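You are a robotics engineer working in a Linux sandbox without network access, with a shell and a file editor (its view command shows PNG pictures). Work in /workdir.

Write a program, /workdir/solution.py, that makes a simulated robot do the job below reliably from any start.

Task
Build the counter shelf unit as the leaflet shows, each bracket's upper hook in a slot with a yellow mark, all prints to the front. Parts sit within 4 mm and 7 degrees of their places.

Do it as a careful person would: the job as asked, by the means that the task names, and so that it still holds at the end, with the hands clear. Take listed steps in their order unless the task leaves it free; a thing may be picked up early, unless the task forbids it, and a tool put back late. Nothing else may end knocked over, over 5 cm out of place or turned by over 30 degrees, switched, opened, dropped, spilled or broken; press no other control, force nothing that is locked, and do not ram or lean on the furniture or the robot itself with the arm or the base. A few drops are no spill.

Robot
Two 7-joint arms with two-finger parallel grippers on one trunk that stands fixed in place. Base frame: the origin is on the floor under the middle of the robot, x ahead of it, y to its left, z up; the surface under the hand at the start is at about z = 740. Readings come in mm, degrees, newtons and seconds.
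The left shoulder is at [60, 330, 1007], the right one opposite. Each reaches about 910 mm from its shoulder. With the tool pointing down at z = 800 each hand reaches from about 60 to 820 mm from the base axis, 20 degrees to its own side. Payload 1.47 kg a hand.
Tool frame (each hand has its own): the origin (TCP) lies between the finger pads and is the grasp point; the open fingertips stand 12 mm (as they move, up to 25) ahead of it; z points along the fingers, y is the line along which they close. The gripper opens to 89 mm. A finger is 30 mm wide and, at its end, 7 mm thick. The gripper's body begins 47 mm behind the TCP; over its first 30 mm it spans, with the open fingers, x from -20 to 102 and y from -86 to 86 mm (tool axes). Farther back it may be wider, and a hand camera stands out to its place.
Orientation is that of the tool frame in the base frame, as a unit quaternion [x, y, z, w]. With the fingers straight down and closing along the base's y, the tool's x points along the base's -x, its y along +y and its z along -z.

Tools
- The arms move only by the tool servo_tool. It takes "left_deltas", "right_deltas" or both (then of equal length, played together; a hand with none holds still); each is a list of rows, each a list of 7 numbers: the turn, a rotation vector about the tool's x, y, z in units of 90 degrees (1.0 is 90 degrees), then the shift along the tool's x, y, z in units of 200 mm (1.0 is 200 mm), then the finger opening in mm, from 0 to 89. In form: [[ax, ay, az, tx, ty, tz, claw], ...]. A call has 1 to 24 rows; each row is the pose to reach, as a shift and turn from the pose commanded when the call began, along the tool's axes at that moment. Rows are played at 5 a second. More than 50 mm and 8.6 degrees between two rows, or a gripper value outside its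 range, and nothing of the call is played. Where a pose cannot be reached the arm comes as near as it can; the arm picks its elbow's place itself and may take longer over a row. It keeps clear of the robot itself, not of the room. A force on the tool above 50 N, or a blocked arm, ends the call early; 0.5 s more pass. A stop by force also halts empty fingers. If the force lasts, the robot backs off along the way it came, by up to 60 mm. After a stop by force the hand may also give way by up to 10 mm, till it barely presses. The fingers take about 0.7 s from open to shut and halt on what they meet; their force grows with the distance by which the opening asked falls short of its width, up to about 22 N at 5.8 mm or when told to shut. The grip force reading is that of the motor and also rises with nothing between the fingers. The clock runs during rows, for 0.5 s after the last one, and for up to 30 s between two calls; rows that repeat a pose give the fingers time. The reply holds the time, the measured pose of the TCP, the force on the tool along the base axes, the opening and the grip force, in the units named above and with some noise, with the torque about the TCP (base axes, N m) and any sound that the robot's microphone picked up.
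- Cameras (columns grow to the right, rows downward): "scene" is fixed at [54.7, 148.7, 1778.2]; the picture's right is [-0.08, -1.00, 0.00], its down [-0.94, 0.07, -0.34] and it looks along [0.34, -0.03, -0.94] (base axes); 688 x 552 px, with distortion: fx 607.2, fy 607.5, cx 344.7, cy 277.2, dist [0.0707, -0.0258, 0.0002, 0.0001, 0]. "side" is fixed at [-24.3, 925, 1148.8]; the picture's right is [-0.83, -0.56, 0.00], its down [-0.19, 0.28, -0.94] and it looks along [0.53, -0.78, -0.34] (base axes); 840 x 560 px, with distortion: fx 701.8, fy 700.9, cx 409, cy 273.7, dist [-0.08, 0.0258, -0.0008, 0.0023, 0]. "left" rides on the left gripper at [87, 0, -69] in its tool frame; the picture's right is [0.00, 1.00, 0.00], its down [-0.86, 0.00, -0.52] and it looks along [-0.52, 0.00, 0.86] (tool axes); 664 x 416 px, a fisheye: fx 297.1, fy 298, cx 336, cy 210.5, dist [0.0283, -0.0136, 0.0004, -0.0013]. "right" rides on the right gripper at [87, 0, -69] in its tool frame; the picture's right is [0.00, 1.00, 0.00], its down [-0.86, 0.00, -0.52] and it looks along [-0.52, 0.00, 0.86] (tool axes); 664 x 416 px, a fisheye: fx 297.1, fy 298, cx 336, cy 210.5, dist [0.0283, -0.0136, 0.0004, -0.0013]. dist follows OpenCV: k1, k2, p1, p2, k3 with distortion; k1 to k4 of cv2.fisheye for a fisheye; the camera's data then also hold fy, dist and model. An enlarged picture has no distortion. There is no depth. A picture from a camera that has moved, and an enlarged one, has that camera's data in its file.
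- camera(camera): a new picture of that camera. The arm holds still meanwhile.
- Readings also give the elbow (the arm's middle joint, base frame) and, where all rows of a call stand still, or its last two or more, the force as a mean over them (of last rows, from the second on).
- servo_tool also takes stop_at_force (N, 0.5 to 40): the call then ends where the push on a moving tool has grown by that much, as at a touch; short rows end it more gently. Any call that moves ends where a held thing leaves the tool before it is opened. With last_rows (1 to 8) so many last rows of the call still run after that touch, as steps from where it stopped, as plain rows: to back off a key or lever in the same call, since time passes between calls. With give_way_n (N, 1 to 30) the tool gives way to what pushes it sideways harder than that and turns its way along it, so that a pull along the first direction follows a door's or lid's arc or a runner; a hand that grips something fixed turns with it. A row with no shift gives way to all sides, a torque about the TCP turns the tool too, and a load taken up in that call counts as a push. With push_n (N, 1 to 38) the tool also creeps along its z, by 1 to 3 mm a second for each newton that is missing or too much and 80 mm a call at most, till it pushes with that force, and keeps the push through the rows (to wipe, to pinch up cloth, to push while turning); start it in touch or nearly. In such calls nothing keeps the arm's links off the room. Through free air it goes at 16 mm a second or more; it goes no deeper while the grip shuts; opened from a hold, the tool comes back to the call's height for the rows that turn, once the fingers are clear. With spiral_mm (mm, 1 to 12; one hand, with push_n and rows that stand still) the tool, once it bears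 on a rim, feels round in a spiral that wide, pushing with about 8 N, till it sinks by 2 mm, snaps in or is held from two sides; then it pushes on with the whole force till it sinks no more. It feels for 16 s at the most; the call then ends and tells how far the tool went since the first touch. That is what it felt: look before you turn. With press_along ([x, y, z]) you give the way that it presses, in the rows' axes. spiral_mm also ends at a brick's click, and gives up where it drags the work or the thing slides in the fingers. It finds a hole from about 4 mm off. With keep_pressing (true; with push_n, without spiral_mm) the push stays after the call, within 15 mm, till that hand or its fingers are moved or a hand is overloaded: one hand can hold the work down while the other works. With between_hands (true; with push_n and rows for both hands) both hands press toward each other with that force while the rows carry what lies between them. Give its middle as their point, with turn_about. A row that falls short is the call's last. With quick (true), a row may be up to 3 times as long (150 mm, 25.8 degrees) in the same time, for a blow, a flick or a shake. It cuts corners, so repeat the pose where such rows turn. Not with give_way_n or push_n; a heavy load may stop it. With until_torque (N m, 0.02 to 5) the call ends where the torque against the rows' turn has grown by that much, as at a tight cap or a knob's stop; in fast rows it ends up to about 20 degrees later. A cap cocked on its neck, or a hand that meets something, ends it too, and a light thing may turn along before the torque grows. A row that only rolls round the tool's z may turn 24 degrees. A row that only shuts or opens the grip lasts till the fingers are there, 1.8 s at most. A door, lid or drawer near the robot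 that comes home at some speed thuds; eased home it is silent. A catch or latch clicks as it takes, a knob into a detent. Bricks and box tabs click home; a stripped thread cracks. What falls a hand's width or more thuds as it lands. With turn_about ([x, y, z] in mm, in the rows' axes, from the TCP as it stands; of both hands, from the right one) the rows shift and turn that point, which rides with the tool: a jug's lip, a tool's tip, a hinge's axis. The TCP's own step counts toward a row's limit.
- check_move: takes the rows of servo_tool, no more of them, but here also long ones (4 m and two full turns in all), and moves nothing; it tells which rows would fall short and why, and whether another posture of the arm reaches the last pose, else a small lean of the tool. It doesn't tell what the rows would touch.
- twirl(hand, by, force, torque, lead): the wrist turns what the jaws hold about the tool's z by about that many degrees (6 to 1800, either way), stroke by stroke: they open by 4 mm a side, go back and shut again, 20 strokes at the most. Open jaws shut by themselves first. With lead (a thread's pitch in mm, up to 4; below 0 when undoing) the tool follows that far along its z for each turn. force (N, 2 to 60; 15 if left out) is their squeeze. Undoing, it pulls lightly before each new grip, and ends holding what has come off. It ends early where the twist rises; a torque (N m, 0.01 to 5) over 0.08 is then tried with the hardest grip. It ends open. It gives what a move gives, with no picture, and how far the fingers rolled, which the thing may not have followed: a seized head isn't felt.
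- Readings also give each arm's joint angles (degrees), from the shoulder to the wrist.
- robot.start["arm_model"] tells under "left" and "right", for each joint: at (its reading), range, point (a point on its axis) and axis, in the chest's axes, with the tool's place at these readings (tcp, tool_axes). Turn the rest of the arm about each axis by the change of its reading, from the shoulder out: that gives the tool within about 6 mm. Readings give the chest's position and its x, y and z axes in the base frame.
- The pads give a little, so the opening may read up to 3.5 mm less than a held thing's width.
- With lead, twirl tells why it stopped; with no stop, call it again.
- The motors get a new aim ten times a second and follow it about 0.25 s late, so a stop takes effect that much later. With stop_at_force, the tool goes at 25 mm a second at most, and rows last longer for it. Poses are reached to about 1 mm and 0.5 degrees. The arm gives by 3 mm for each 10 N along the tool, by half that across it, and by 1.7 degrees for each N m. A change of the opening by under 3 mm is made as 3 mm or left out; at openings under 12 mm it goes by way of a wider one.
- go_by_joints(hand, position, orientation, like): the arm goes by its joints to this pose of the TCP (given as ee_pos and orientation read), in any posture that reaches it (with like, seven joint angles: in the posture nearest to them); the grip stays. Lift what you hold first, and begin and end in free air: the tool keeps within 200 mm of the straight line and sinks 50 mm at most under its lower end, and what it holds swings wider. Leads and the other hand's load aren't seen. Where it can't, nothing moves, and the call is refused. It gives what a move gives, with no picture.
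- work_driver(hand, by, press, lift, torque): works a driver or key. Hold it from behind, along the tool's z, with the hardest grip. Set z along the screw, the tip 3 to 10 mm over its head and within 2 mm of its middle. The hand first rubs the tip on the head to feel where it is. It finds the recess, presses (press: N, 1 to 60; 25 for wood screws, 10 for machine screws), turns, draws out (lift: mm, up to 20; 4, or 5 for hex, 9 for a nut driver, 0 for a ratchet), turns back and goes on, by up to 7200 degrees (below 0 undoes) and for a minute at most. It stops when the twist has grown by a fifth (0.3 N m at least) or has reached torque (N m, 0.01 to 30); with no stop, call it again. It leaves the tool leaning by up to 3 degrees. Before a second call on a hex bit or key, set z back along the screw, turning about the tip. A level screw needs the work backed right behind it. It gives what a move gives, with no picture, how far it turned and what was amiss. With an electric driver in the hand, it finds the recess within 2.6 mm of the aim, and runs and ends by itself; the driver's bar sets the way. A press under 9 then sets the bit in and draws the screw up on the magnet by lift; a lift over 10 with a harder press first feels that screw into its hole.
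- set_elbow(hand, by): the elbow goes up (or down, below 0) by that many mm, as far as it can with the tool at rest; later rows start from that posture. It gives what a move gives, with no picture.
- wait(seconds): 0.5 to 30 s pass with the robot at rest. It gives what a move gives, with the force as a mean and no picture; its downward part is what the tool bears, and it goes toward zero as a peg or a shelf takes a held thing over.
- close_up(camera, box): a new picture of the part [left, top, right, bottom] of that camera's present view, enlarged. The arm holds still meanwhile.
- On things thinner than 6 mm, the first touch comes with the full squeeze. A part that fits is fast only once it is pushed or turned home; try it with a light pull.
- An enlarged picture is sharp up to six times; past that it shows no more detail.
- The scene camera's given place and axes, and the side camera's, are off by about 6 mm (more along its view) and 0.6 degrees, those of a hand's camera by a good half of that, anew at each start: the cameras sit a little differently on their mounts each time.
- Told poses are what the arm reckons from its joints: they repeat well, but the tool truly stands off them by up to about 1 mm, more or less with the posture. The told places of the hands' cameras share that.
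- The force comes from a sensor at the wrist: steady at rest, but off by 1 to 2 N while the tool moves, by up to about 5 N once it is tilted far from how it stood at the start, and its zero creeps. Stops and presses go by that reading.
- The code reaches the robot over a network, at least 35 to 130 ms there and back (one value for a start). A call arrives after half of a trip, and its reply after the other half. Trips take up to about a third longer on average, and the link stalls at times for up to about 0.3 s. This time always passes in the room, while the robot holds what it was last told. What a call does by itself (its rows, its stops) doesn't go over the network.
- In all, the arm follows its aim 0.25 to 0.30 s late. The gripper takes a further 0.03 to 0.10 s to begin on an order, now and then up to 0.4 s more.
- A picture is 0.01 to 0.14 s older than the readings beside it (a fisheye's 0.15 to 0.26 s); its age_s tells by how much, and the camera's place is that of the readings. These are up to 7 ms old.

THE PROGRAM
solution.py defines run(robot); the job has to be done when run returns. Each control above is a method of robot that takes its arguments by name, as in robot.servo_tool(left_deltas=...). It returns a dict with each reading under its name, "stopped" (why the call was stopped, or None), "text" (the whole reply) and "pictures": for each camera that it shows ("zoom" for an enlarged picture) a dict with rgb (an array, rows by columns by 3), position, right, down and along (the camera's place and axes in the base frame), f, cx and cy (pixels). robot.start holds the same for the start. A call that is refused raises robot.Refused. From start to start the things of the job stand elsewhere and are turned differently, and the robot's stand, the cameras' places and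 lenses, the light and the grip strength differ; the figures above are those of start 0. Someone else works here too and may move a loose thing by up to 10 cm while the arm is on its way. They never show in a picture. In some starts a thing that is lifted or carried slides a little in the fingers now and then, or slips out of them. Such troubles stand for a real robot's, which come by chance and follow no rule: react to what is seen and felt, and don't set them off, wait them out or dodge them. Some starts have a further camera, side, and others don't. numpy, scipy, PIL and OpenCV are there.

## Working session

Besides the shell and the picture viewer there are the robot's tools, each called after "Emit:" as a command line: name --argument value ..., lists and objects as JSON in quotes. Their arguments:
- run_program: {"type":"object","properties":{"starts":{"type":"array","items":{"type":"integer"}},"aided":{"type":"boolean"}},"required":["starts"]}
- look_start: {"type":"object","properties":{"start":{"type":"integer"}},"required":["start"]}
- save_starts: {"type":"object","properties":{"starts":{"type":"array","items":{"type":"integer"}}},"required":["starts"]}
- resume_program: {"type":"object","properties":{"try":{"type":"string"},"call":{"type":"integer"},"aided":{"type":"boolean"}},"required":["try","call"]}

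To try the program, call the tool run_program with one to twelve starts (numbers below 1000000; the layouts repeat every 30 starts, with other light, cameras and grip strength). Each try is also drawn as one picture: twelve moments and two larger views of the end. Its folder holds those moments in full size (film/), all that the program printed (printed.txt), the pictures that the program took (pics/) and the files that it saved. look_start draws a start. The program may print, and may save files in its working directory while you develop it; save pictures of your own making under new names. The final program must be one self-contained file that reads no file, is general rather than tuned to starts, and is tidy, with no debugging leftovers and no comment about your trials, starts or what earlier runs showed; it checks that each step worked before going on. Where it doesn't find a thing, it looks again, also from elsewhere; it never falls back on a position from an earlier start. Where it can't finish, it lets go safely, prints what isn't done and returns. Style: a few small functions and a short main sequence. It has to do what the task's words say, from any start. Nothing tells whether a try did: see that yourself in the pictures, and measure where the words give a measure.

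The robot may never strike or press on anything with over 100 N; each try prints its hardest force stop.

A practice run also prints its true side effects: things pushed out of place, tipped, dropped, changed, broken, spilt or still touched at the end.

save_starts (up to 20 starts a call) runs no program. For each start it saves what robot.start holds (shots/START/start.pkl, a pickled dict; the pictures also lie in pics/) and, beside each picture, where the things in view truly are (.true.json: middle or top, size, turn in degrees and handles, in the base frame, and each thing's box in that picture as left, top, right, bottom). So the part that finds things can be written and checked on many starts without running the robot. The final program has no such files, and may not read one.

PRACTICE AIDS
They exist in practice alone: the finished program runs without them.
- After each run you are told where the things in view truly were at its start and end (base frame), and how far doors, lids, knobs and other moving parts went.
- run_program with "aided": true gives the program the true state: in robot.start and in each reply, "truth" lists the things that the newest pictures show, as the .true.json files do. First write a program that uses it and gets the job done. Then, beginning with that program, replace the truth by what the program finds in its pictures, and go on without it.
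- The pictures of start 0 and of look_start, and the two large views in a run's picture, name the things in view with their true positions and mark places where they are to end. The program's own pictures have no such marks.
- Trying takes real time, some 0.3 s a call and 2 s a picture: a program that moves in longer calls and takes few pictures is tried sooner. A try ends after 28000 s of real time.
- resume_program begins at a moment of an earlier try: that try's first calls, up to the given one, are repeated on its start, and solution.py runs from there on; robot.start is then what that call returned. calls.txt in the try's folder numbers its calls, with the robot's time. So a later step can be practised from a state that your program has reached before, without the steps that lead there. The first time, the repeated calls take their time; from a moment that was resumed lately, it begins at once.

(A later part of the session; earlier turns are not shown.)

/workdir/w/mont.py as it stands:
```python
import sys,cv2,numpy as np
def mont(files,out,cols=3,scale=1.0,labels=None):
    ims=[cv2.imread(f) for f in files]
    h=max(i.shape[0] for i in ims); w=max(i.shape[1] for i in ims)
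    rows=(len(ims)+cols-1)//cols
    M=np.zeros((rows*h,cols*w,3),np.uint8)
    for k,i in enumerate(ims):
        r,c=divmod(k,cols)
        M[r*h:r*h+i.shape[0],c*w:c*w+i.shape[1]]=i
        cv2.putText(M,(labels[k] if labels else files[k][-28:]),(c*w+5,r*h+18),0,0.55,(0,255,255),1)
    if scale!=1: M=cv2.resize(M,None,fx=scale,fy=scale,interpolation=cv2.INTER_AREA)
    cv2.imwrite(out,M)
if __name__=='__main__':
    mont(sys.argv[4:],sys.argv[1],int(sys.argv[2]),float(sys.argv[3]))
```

Emit:
run_program --starts '[0]'

```text
start 0: the program ran to its end; ended at 1 s after 6 calls; force stops 0; side effects: none; picture: runs/003_start0/film.png
truly, at the start (base frame, mm): shelf base middle [544.0, 154.0, 761.0], turned 8.0 degrees; slotted upright middle [651.0, -86.0, 856.0], turned 101.0 degrees; back panel middle [418.0, -147.0, 794.0], turned -90.0 degrees; slotted upright middle [655.0, -214.0, 856.0], turned -4.0 degrees; back panel middle [473.0, -147.0, 794.0], turned -90.0 degrees; shelf bracket middle [303.0, 199.0, 765.0], turned -95.0 degrees; shelf divider middle [318.0, 230.0, 764.0], turned -5.0 degrees; shelf bracket middle [298.0, 137.0, 765.0], turned -95.0 degrees; shelf divider middle [313.0, 168.0, 764.0], turned -5.0 degrees; metal shelf middle [292.0, 381.0, 757.0], turned -94.0 degrees; price fence middle [322.0, -147.0, 761.0], turned -90.0 degrees; shelf bracket middle [293.0, 76.0, 765.0], turned -95.0 degrees; shelf divider middle [308.0, 106.0, 764.0], turned -5.0 degrees; shelf bracket middle [288.0, 14.0, 765.0], turned -95.0 degrees; shelf divider middle [303.0, 44.0, 764.0], turned -5.0 degrees; metal shelf middle [460.0, 406.0, 757.0], turned -91.0 degrees
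truly, at the end (base frame, mm): shelf base middle [544.0, 154.0, 761.0], turned 8.0 degrees; slotted upright middle [651.0, -86.0, 856.0], turned 101.0 degrees; back panel middle [418.0, -147.0, 794.0], turned -90.0 degrees; slotted upright middle [655.0, -214.0, 856.0], turned -4.0 degrees; back panel middle [473.0, -147.0, 794.0], turned -90.0 degrees; shelf bracket middle [303.0, 199.0, 765.0], turned -95.0 degrees; shelf divider middle [318.0, 230.0, 764.0], turned -5.0 degrees; shelf bracket middle [298.0, 137.0, 765.0], turned -95.0 degrees; shelf divider middle [313.0, 168.0, 764.0], turned -5.0 degrees; metal shelf middle [292.0, 381.0, 757.0], turned -94.0 degrees; price fence middle [322.0, -147.0, 761.0], turned -90.0 degrees; shelf bracket middle [293.0, 76.0, 765.0], turned -95.0 degrees; shelf divider middle [308.0, 106.0, 764.0], turned -5.0 degrees; shelf bracket middle [288.0, 14.0, 765.0], turned -95.0 degrees; shelf divider middle [303.0, 44.0, 764.0], turned -5.0 degrees; metal shelf middle [460.0, 406.0, 757.0], turned -91.0 degrees
2.52 times; it has an f, cx and cy of its own
{'position': array([ -24.3,  925. , 1148.8]), 'right': array([-0.8256, -0.5643,  0.    ]), 'down': array([-0.1944,  0.2844, -0.9388]), 'along': array([ 0.5297, -0.775 , -0.3445]), 'f': 1768.9, 'cx': 750.9, 'cy': 445.5, 'age_s': 0.114, 'rgb': (564, 840, 3)}
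```

Emit:
look_start --start 2

```text
time: 0.0
left_ee_pos: [444.5, 461.6, 1008.6]
left_orientation: [0.0, 1.0, 0.0, 0.0]
left_force: [0.0, 0.0, 0.0]
left_ft_torque: [0.0, 0.0, 0.0]
left_opening: 89.0
left_finger_force: 0.1
left_joint angles: [-70.1, -19.9, 45.1, 123.8, 14.8, 71.2, 148.4]
left_elbow: [73.2, 256.0, 1294.9]
right_ee_pos: [458.1, -65.5, 1000.0]
right_orientation: [-0.001, 1.0, 0.0, 0.0]
right_force: [0.0, 0.0, 0.0]
right_ft_torque: [0.0, 0.0, 0.0]
right_opening: 89.0
right_finger_force: 0.0
right_joint angles: [29.7, 0.4, 3.9, 111.0, 0.0, 68.6, -146.5]
right_elbow: [105.8, -300.1, 1300.0]
chest position: [-0.0, -0.0, 1007.1]
chest axes: [[1.0, 0.0004, 0.0], [-0.0004, 1.0, 0.0], [0.0, 0.0, 1.0]]
pictures: runs/004_start2/pics/000_scene.png, runs/004_start2/pics/000_right.png, runs/004_start2/pics/000_left.png, runs/004_start2/pics/000_side.png
```

```bash
cd /workdir; ls runs/003_start0 runs/003_start0/*; cat runs/003_start0/calls.txt; python3 w/mont.py w/m1.png 2 1 $(ls runs/003_start0/pics/*.png | grep -v 000_)
```

```text
runs/003_start0/calls.txt
runs/003_start0/film.png
runs/003_start0/printed.txt
runs/003_start0/solution.py

runs/003_start0:
calls.txt
film
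film.png
pics
printed.txt
solution.py

runs/003_start0/film:
00_0s.png
01_0s.png
02_0s.png
03_0s.png
04_0s.png
05_0s.png
06_1s.png
07_1s.png
08_1s.png
09_1s.png
10_1s.png
11_1s.png

runs/003_start0/pics:
000_left.json
000_left.png
000_right.json
000_right.png
000_scene.json
000_scene.png
000_side.json
000_side.png
001_zoom.json
001_zoom.png
002_zoom.json
002_zoom.png
003_zoom.json
003_zoom.png
004_zoom.json
004_zoom.png
005_zoom.json
005_zoom.png
006_zoom.json
006_zoom.png
1 0.2 s close_up
2 0.3 s close_up
3 0.4 s close_up
4 0.5 s close_up
5 0.7 s close_up
6 0.8 s close_up
```

View /workdir/w/m1.png

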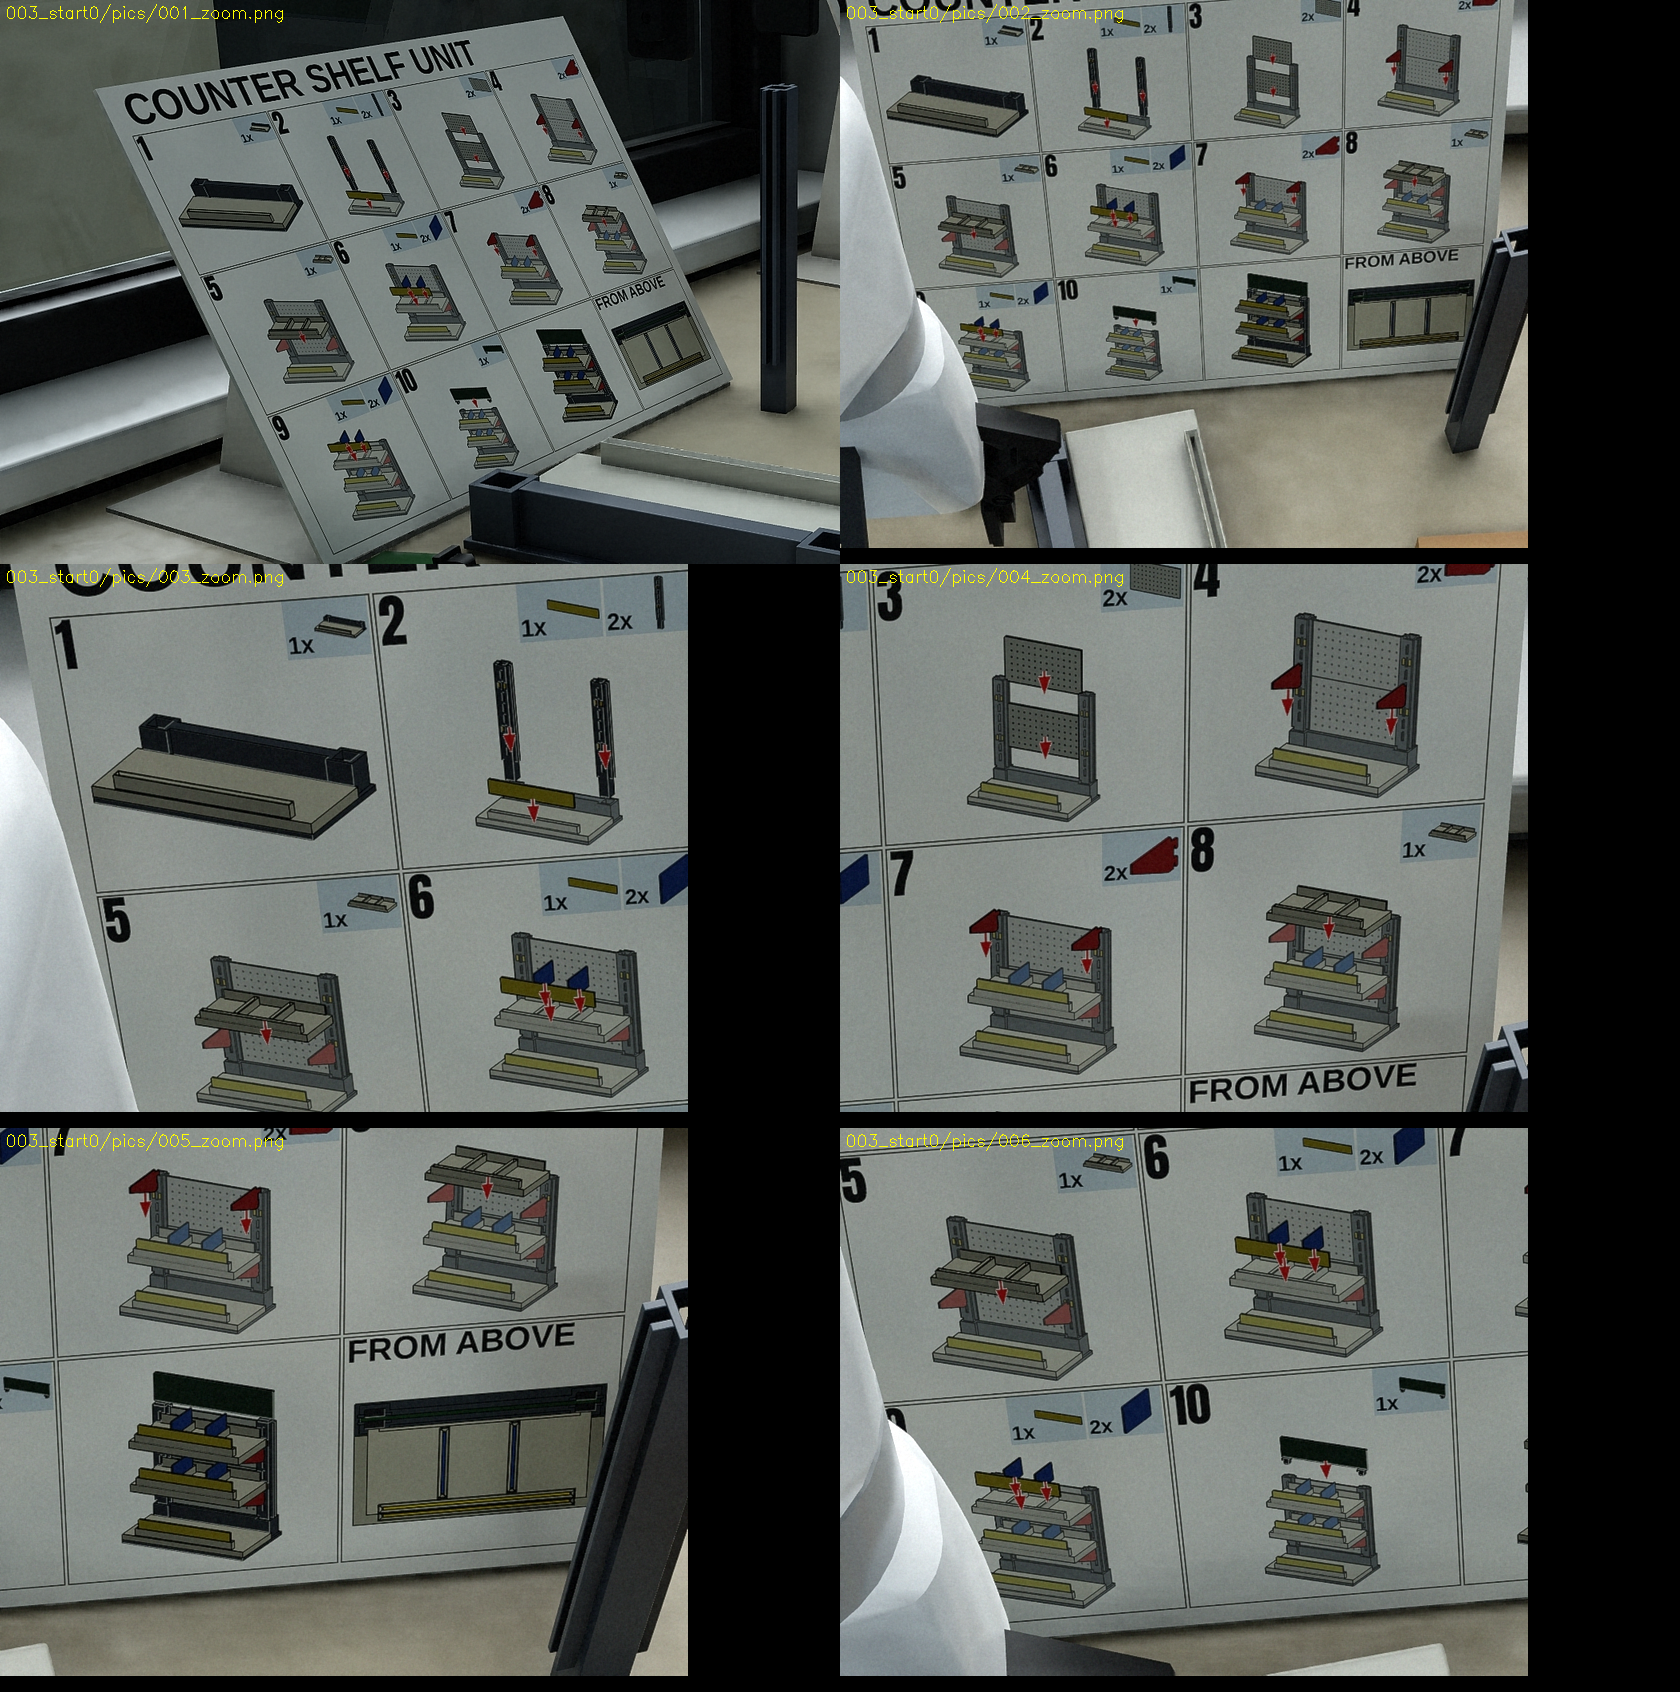

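```bash
cd /workdir; cat > w/cam.py <<'E'
import numpy as np, cv2, json, pickle, glob
def load(path):
    p=json.load(open(path[:-4]+'.json'))
    for k in ('position','right','down','along','dist'):
        if k in p: p[k]=np.array(p[k],float)
    p['rgb']=cv2.imread(path)[:,:,::-1].copy()
    return p
def start(s): return pickle.load(open(f'/workdir/shots/{s}/start.pkl','rb'))
def truth(s):
    T={}
    for f in glob.glob(f'/workdir/shots/{s}/pics/*.true.json'):
        for t in json.load(open(f))['things']:
            T[(t['name'],tuple(t['centre']))]=t
    return [T[k] for k in sorted(T)]
def project(p,X):
    X=np.asarray(X,float)
    R=np.array([p['right'],p['down'],p['along']],float)
    c=(X-p['position'])@R.T
    x,y,z=c[...,0],c[...,1],c[...,2]
    d=p.get('dist')
    if d is None:
        u,v=x/z,y/z
    elif p['model']=='fisheye':
        r=np.hypot(x,y)+1e-9; t=np.arctan2(r,z); t2=t*t
        td=t*(1+t2*(d[0]+t2*(d[1]+t2*(d[2]+t2*d[3]))))
        u,v=x/r*td,y/r*td
    else:
        a,b=x/z,y/z; r2=a*a+b*b; k=1+r2*(d[0]+r2*(d[1]+r2*d[4]))
        u=a*k+2*d[2]*a*b+d[3]*(r2+2*a*a); v=b*k+d[2]*(r2+2*b*b)+2*d[3]*a*b
    return np.stack([p['cx']+p['f']*u,p['cy']+p.get('fy',p['f'])*v],-1)
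def ortho(p,z,x0=150,x1=900,y0=-450,y1=700,res=1.5):
    xs=np.arange(x1,x0,-res); ys=np.arange(y1,y0,-res)
    X,Y=np.meshgrid(xs,ys,indexing='ij')
    uv=project(p,np.stack([X,Y,np.full_like(X,z)],-1)).astype(np.float32)
    return cv2.remap(p['rgb'],uv[...,0],uv[...,1],cv2.INTER_LINEAR)
E
python3 - <<'E'
import sys; sys.path.insert(0,'/workdir/w')
from cam import *
for s in range(30):
    T=truth(s); S=start(s)
    g=lambda n:[(int(t['centre'][0]),int(t['centre'][1]),int(t['yaw'])) for t in T if t['name']==n]
    print(s,'B',g('shelf base'),'U',g('slotted upright'),'S',g('metal shelf'),'F',g('price fence'),'Br',g('shelf bracket')[0], 'z',T[0]['centre'][2], list(S['pictures'])[3:])
ims=[]
for s in range(30):
    S=start(s); o=ortho(S['pictures']['scene'],750,res=2.2)[:,:,::-1].copy()
    cv2.putText(o,str(s),(5,20),0,0.7,(0,255,255),2)
    ims.append(o)
for k in range(2):
    rows=[np.hstack(ims[k*15+r*3:k*15+r*3+3]) for r in range(5)]
    cv2.imwrite(f'/workdir/w/top{k}.png',np.vstack(rows))
E
```

```text
0 B [(544, 154, 8)] U [(651, -86, 101), (655, -214, -4)] S [(292, 381, -94), (460, 406, -91)] F [(322, -147, -90)] Br (288, 14, -95) z 794.0 ['side']
1 B [(545, 182, -180)] U [(627, -48, -117), (677, -144, 54)] S [(305, 399, -100), (479, 381, -86)] F [(321, -135, -95)] Br (313, 11, -91) z 794.0 ['side']
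2 B [(488, 205, -92)] U [(602, 139, -124), (622, 0, 4)] S [(296, 486, -96), (427, 489, -92)] F [(313, -50, -88)] Br (299, 114, -94) z 794.0 ['side']
3 B [(581, 69, -6)] U [(290, -128, -107), (674, -48, 19)] S [(349, 385, -93), (481, 398, -98)] F [(372, -147, -90)] Br (362, 12, -90) z 794.0 ['side']
4 B [(524, 79, -88)] U [(635, -62, 117), (664, 87, -64)] S [(321, 340, -91), (473, 348, -92)] F [(309, -177, -91)] Br (329, -30, -97) z 794.0 ['side']
5 B [(495, 172, -88)] U [(605, 45, -109), (620, 187, 33)] S [(308, 441, -80), (466, 444, -89)] F [(319, -83, -94)] Br (321, 252, -85) z 794.0 ['side']
6 B [(602, 164, -94)] U [(708, -74, -98), (740, 20, -81)] S [(419, 448, -90), (542, 456, -92)] F [(414, -89, -93)] Br (409, 268, -87) z 794.0 ['side']
7 B [(540, 141, 6)] U [(622, -74, -156), (659, -176, -119)] S [(301, 457, 99), (451, 455, -93)] F [(308, -93, -90)] Br (293, 89, -94) z 794.0 ['side']
8 B [(521, 53, -87)] U [(460, -332, 69), (651, -237, 96)] S [(363, 349, -94), (516, 317, -90)] F [(372, -197, -90)] Br (335, 144, -85) z 794.0 ['side']
9 B [(493, 55, -89)] U [(619, -155, 94), (630, 33, 118)] S [(313, 347, -90), (450, 337, 90)] F [(322, -197, -90)] Br (282, 160, -88) z 794.0 ['side']
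10 B [(503, 58, -82)] U [(235, -305, -70), (624, -156, -178)] S [(295, 334, -91), (459, 324, -98)] F [(322, -197, -90)] Br (336, -47, -90) z 794.0 ['side']
11 B [(507, 125, -90)] U [(410, 82, 77), (643, -41, 139)] S [(320, 405, -95), (471, 380, -92)] F [(314, -148, -88)] Br (301, 3, -92) z 794.0 ['side']
12 B [(497, 120, -90)] U [(621, 96, -64), (647, -87, -7)] S [(312, 371, -93), (459, 400, -98)] F [(314, -156, -87)] Br (331, 184, -89) z 794.0 ['side']
13 B [(532, 80, 3)] U [(242, -142, -57), (622, -70, 61)] S [(304, 407, -83), (430, 408, -88)] F [(329, -153, -90)] Br (293, 186, -89) z 794.0 ['side']
14 B [(537, 68, -92)] U [(670, -155, 73), (692, 89, -11)] S [(356, 350, -91), (467, 347, -90)] F [(368, -199, -87)] Br (373, -19, -91) z 794.0 ['side']
15 B [(521, 128, -89)] U [(452, -324, -137), (524, -23, -150)] S [(290, 393, -90), (442, 399, -90)] F [(322, -147, -90)] Br (331, 2, -95) z 794.0 ['side']
16 B [(501, 161, -102)] U [(628, 126, -157), (708, -189, 149)] S [(315, 448, -91), (443, 447, -90)] F [(322, -97, -90)] Br (304, 246, -87) z 794.0 ['side']
17 B [(504, 121, -85)] U [(597, -49, 101), (652, 34, 180)] S [(329, 410, -93), (505, 389, -70)] F [(311, -141, -90)] Br (290, 31, -91) z 794.0 ['side']
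18 B [(585, 178, -35)] U [(658, -36, 114), (707, -36, -58)] S [(364, 439, -88), (486, 439, -86)] F [(372, -97, -90)] Br (343, 236, -86) z 794.0 ['side']
19 B [(525, 108, -82)] U [(622, -103, 127), (642, 31, -5)] S [(304, 405, -86), (464, 377, -93)] F [(312, -156, -88)] Br (298, 35, -91) z 794.0 ['side']
20 B [(478, 123, -86)] U [(595, 160, -81), (697, -152, 149)] S [(310, 403, -95), (455, 403, -92)] F [(323, -145, -90)] Br (299, 208, -86) z 794.0 ['side']
21 B [(535, 103, -179)] U [(562, -35, 76), (625, -118, 95)] S [(313, 356, -91), (430, 356, -86)] F [(325, -195, -86)] Br (291, -15, -91) z 794.0 ['side']
22 B [(544, 214, 62)] U [(602, -58, 133), (659, 12, -73)] S [(309, 486, -82), (463, 508, -89)] F [(322, -47, -90)] Br (294, 295, -86) z 794.0 ['side']
23 B [(610, 66, -76)] U [(737, -195, 48), (818, -182, 105)] S [(356, 335, -82), (484, 342, -92)] F [(385, -199, -91)] Br (353, -47, -101) z 794.0 ['side']
24 B [(516, 164, -89)] U [(605, -116, -97), (616, 24, 94)] S [(284, 450, -91), (406, 433, -83)] F [(311, -104, -89)] Br (324, 242, -85) z 794.0 ['side']
25 B [(589, 150, -179)] U [(593, 13, -143), (740, -150, 110)] S [(379, 400, -90), (507, 404, -95)] F [(385, -139, -92)] Br (344, 215, -83) z 794.0 ['side']
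26 B [(537, 109, 20)] U [(267, -142, -75), (644, -205, 111)] S [(307, 340, -78), (444, 359, -91)] F [(385, -180, -91)] Br (286, -34, -91) z 794.0 ['side']
27 B [(504, 217, -90)] U [(602, 26, 0), (648, 70, 77)] S [(329, 468, -90), (462, 496, -98)] F [(305, -55, -86)] Br (313, 287, -89) z 794.0 ['side']
28 B [(710, 115, -83)] U [(826, 130, -97), (854, -179, -32)] S [(507, 406, -89), (667, 397, -94)] F [(522, -147, -90)] Br (501, 212, -88) z 794.0 ['side']
29 B [(493, 102, -87)] U [(590, -232, 33), (623, -17, 107)] S [(315, 381, -101), (467, 386, -96)] F [(308, -158, -89)] Br (295, 2, -94) z 794.0 ['side']
```

View /workdir/w/top0.png

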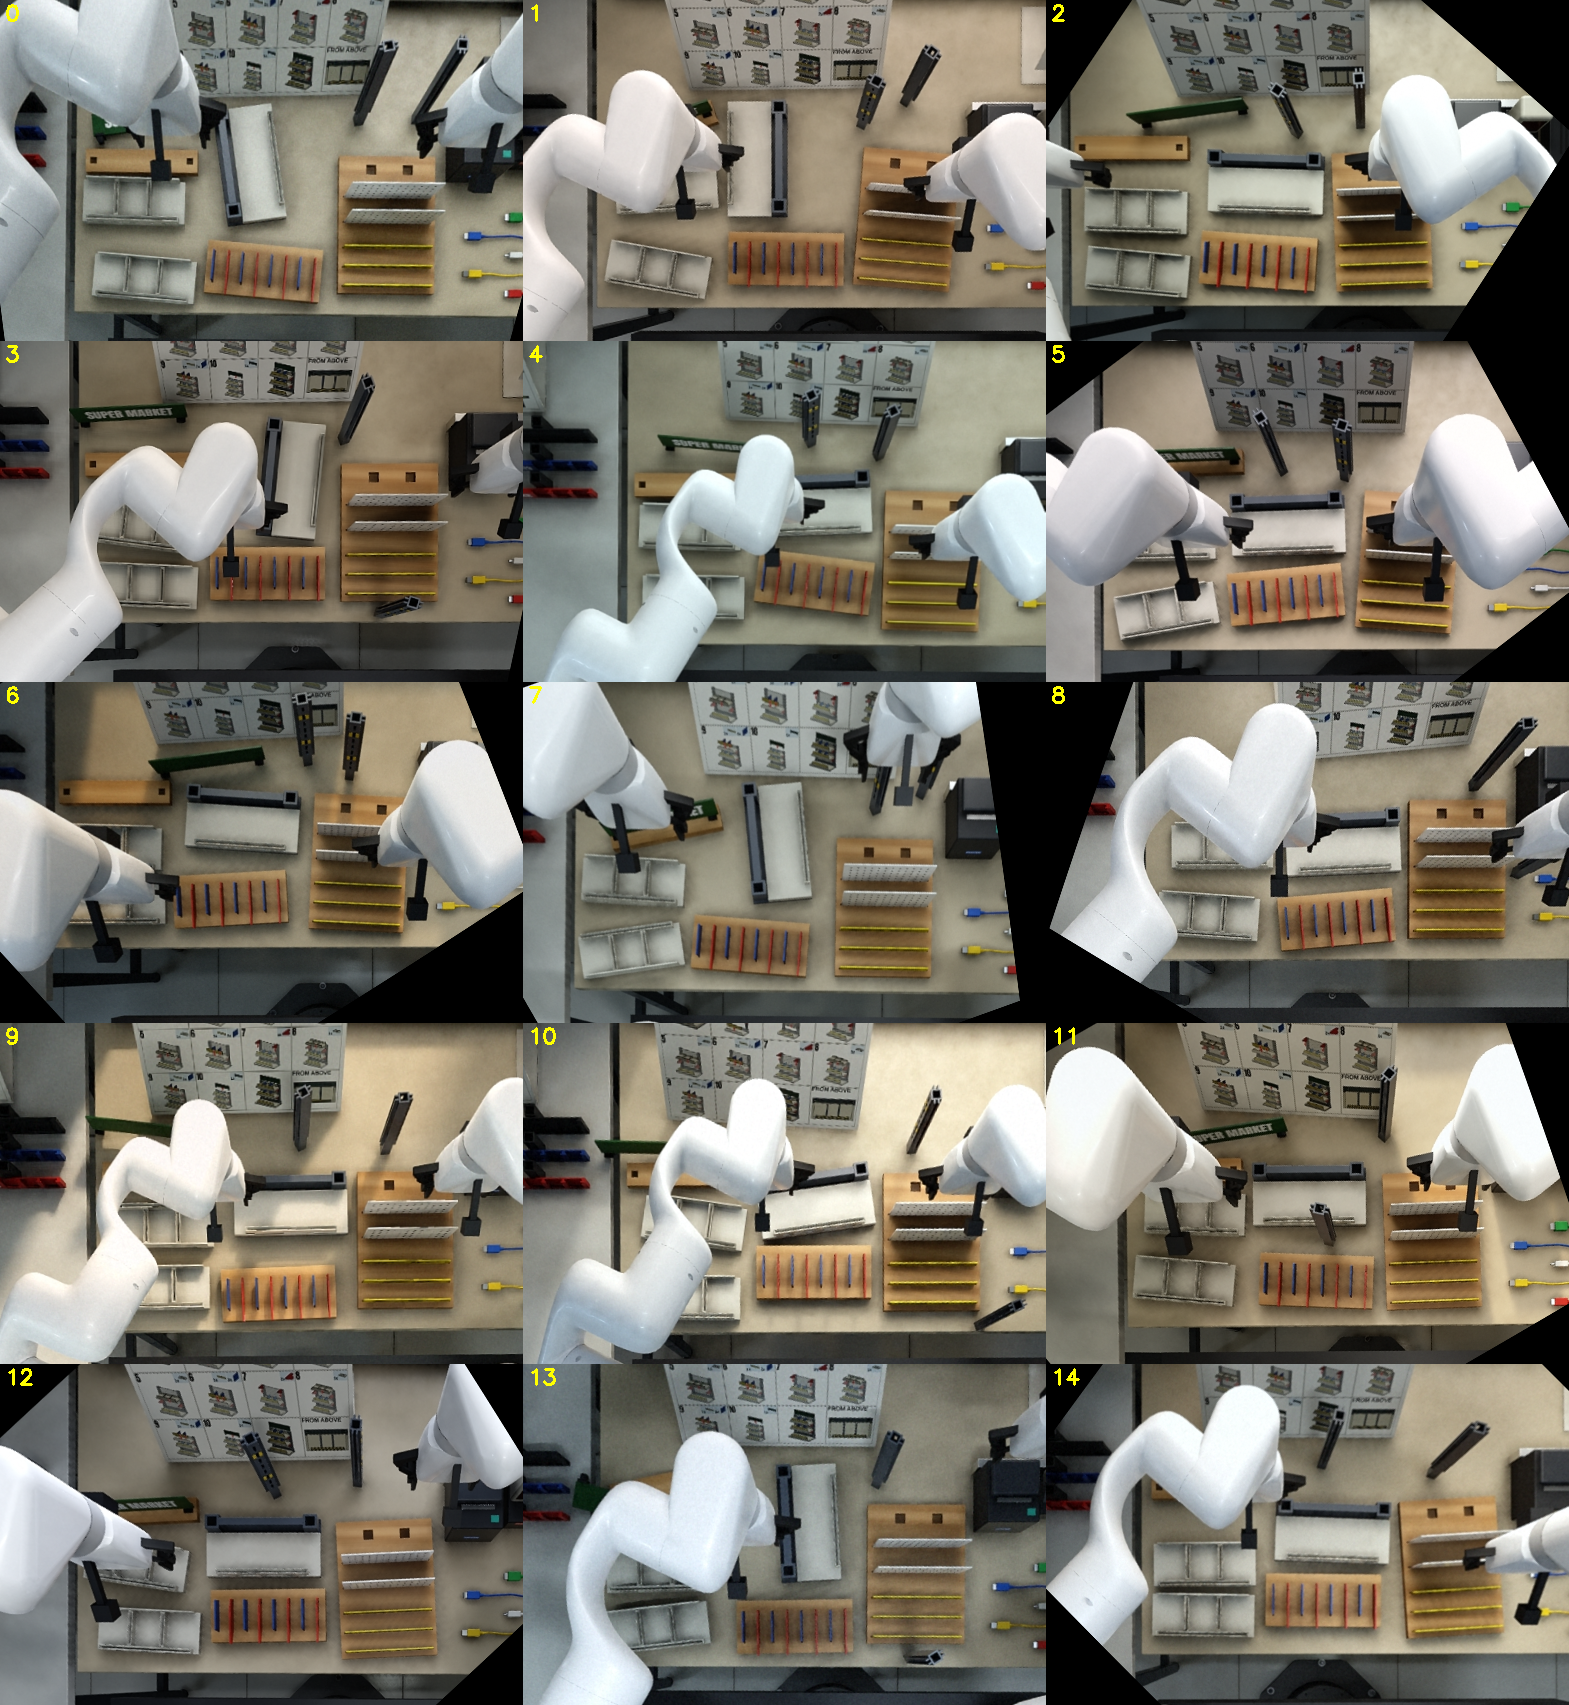

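View /workdir/w/top1.png

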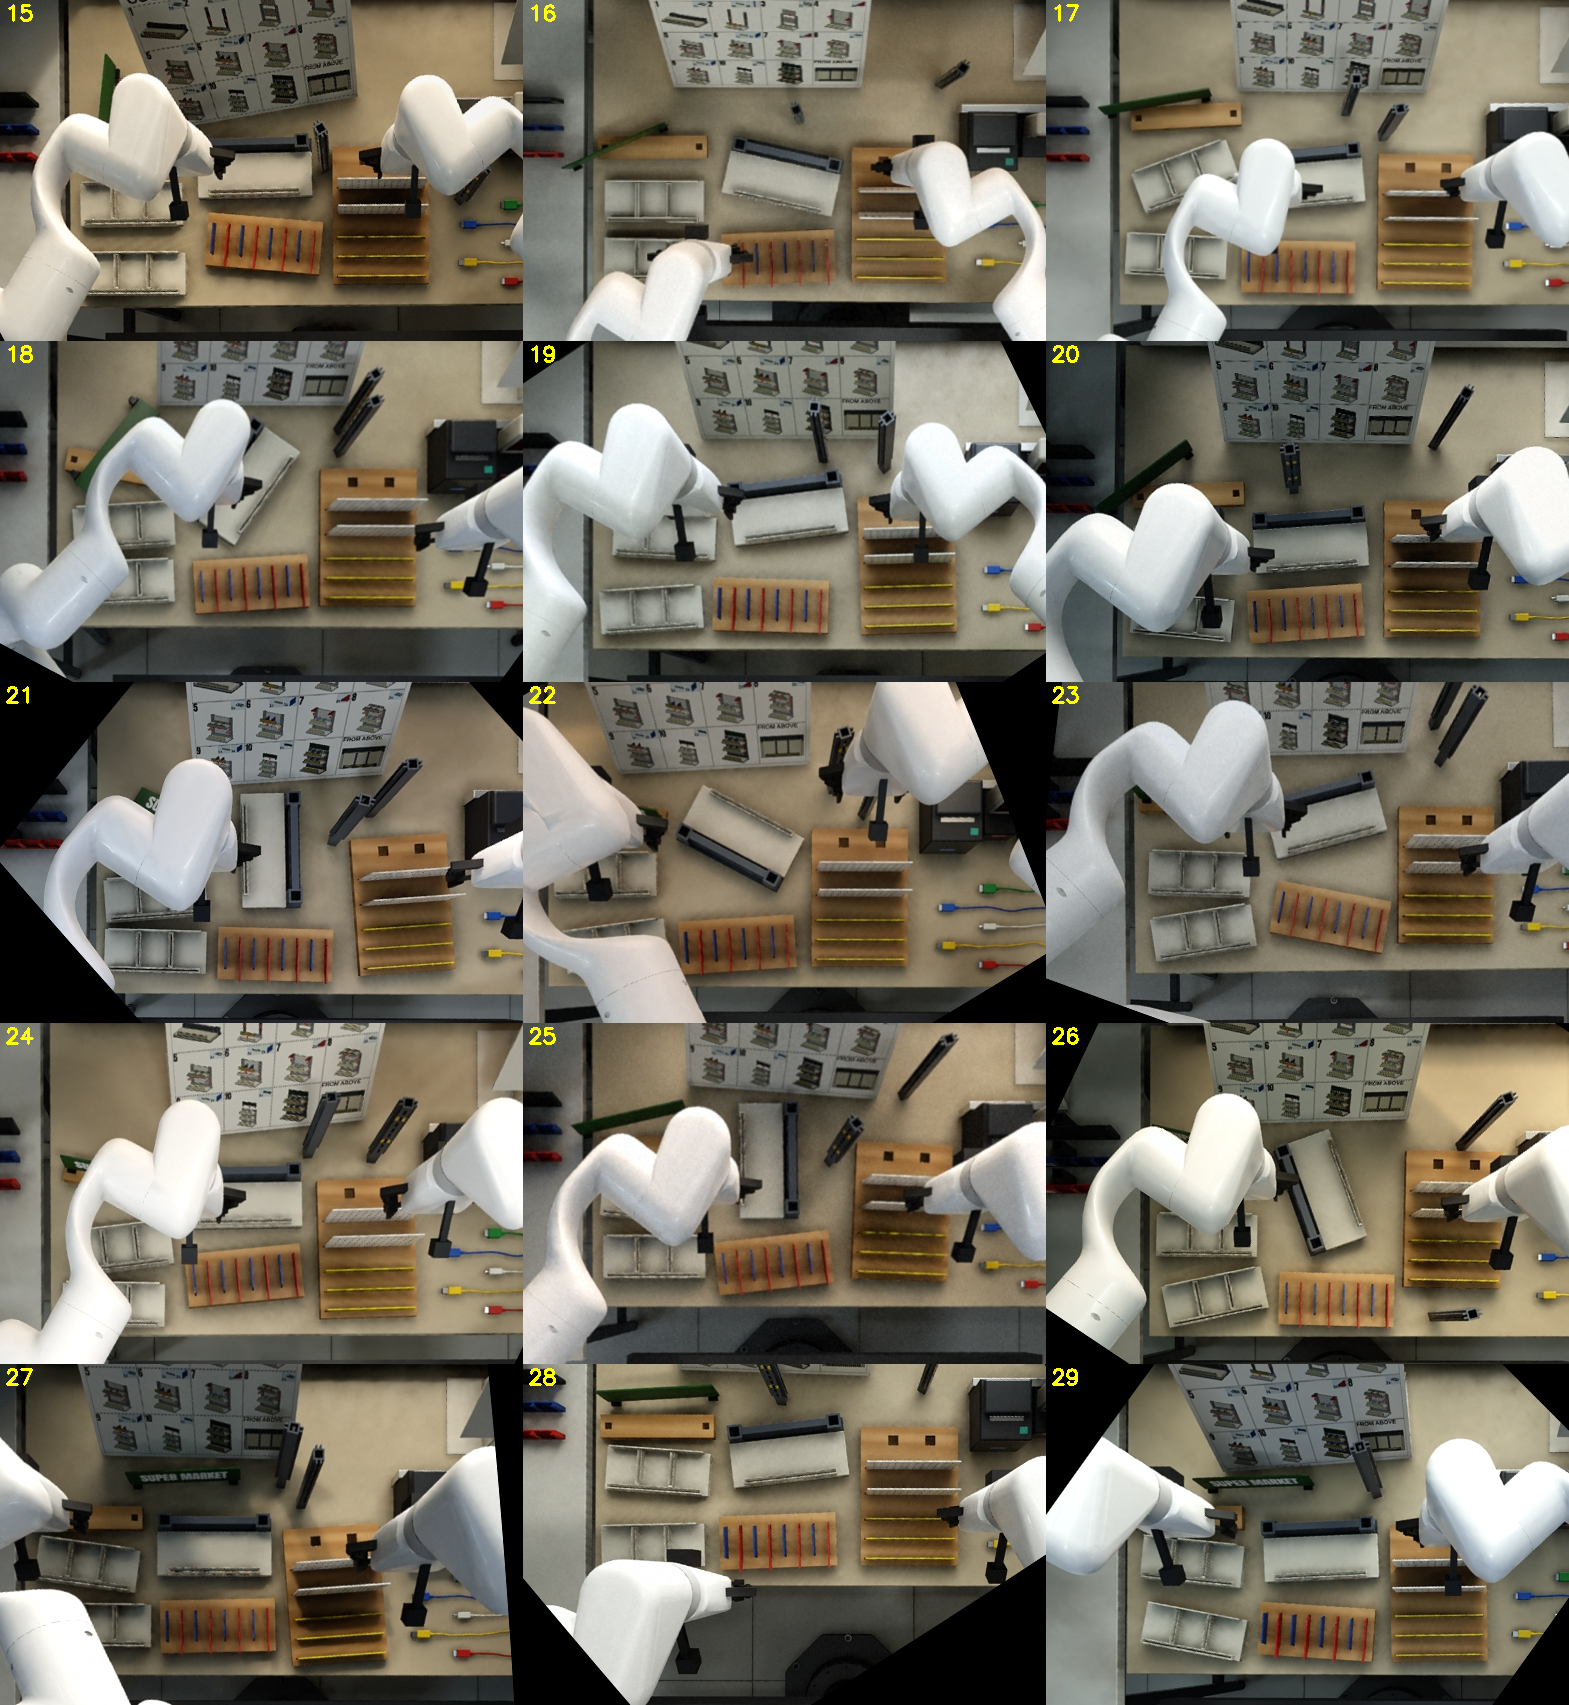

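```bash
cd /workdir; python3 - <<'E'
import sys; sys.path.insert(0,'/workdir/w')
from cam import *
ims=[]
for s in range(30):
    S=start(s); T=truth(s)
    sh=max([t for t in T if t['name']=='metal shelf'],key=lambda t:t['centre'][0])['centre']
    c=np.array([sh[0]+170,sh[1]-30,760])
    row=[]
    for cam in ('side','left'):
        p=S['pictures'][cam]
        d=c-p['position']; d/=np.linalg.norm(d)
        r=np.cross(d,[0,0,1]); r/=np.linalg.norm(r); dn=np.cross(d,r)
        u,v=np.meshgrid(np.linspace(-220,220,260),np.linspace(-130,130,154))
        X=c+u[...,None]*r+v[...,None]*dn
        uv=project(p,X).astype(np.float32)
        o=cv2.remap(p['rgb'],uv[...,0],uv[...,1],cv2.INTER_LINEAR)[:,:,::-1].copy()
        cv2.putText(o,str(s),(5,20),0,0.7,(0,255,255),2)
        row.append(o)
    ims.append(np.hstack(row))
rows=[np.hstack(ims[r*3:r*3+3]) for r in range(10)]
cv2.imwrite('/workdir/w/m1.png',np.vstack(rows))
E
```

```text
(no output)
```

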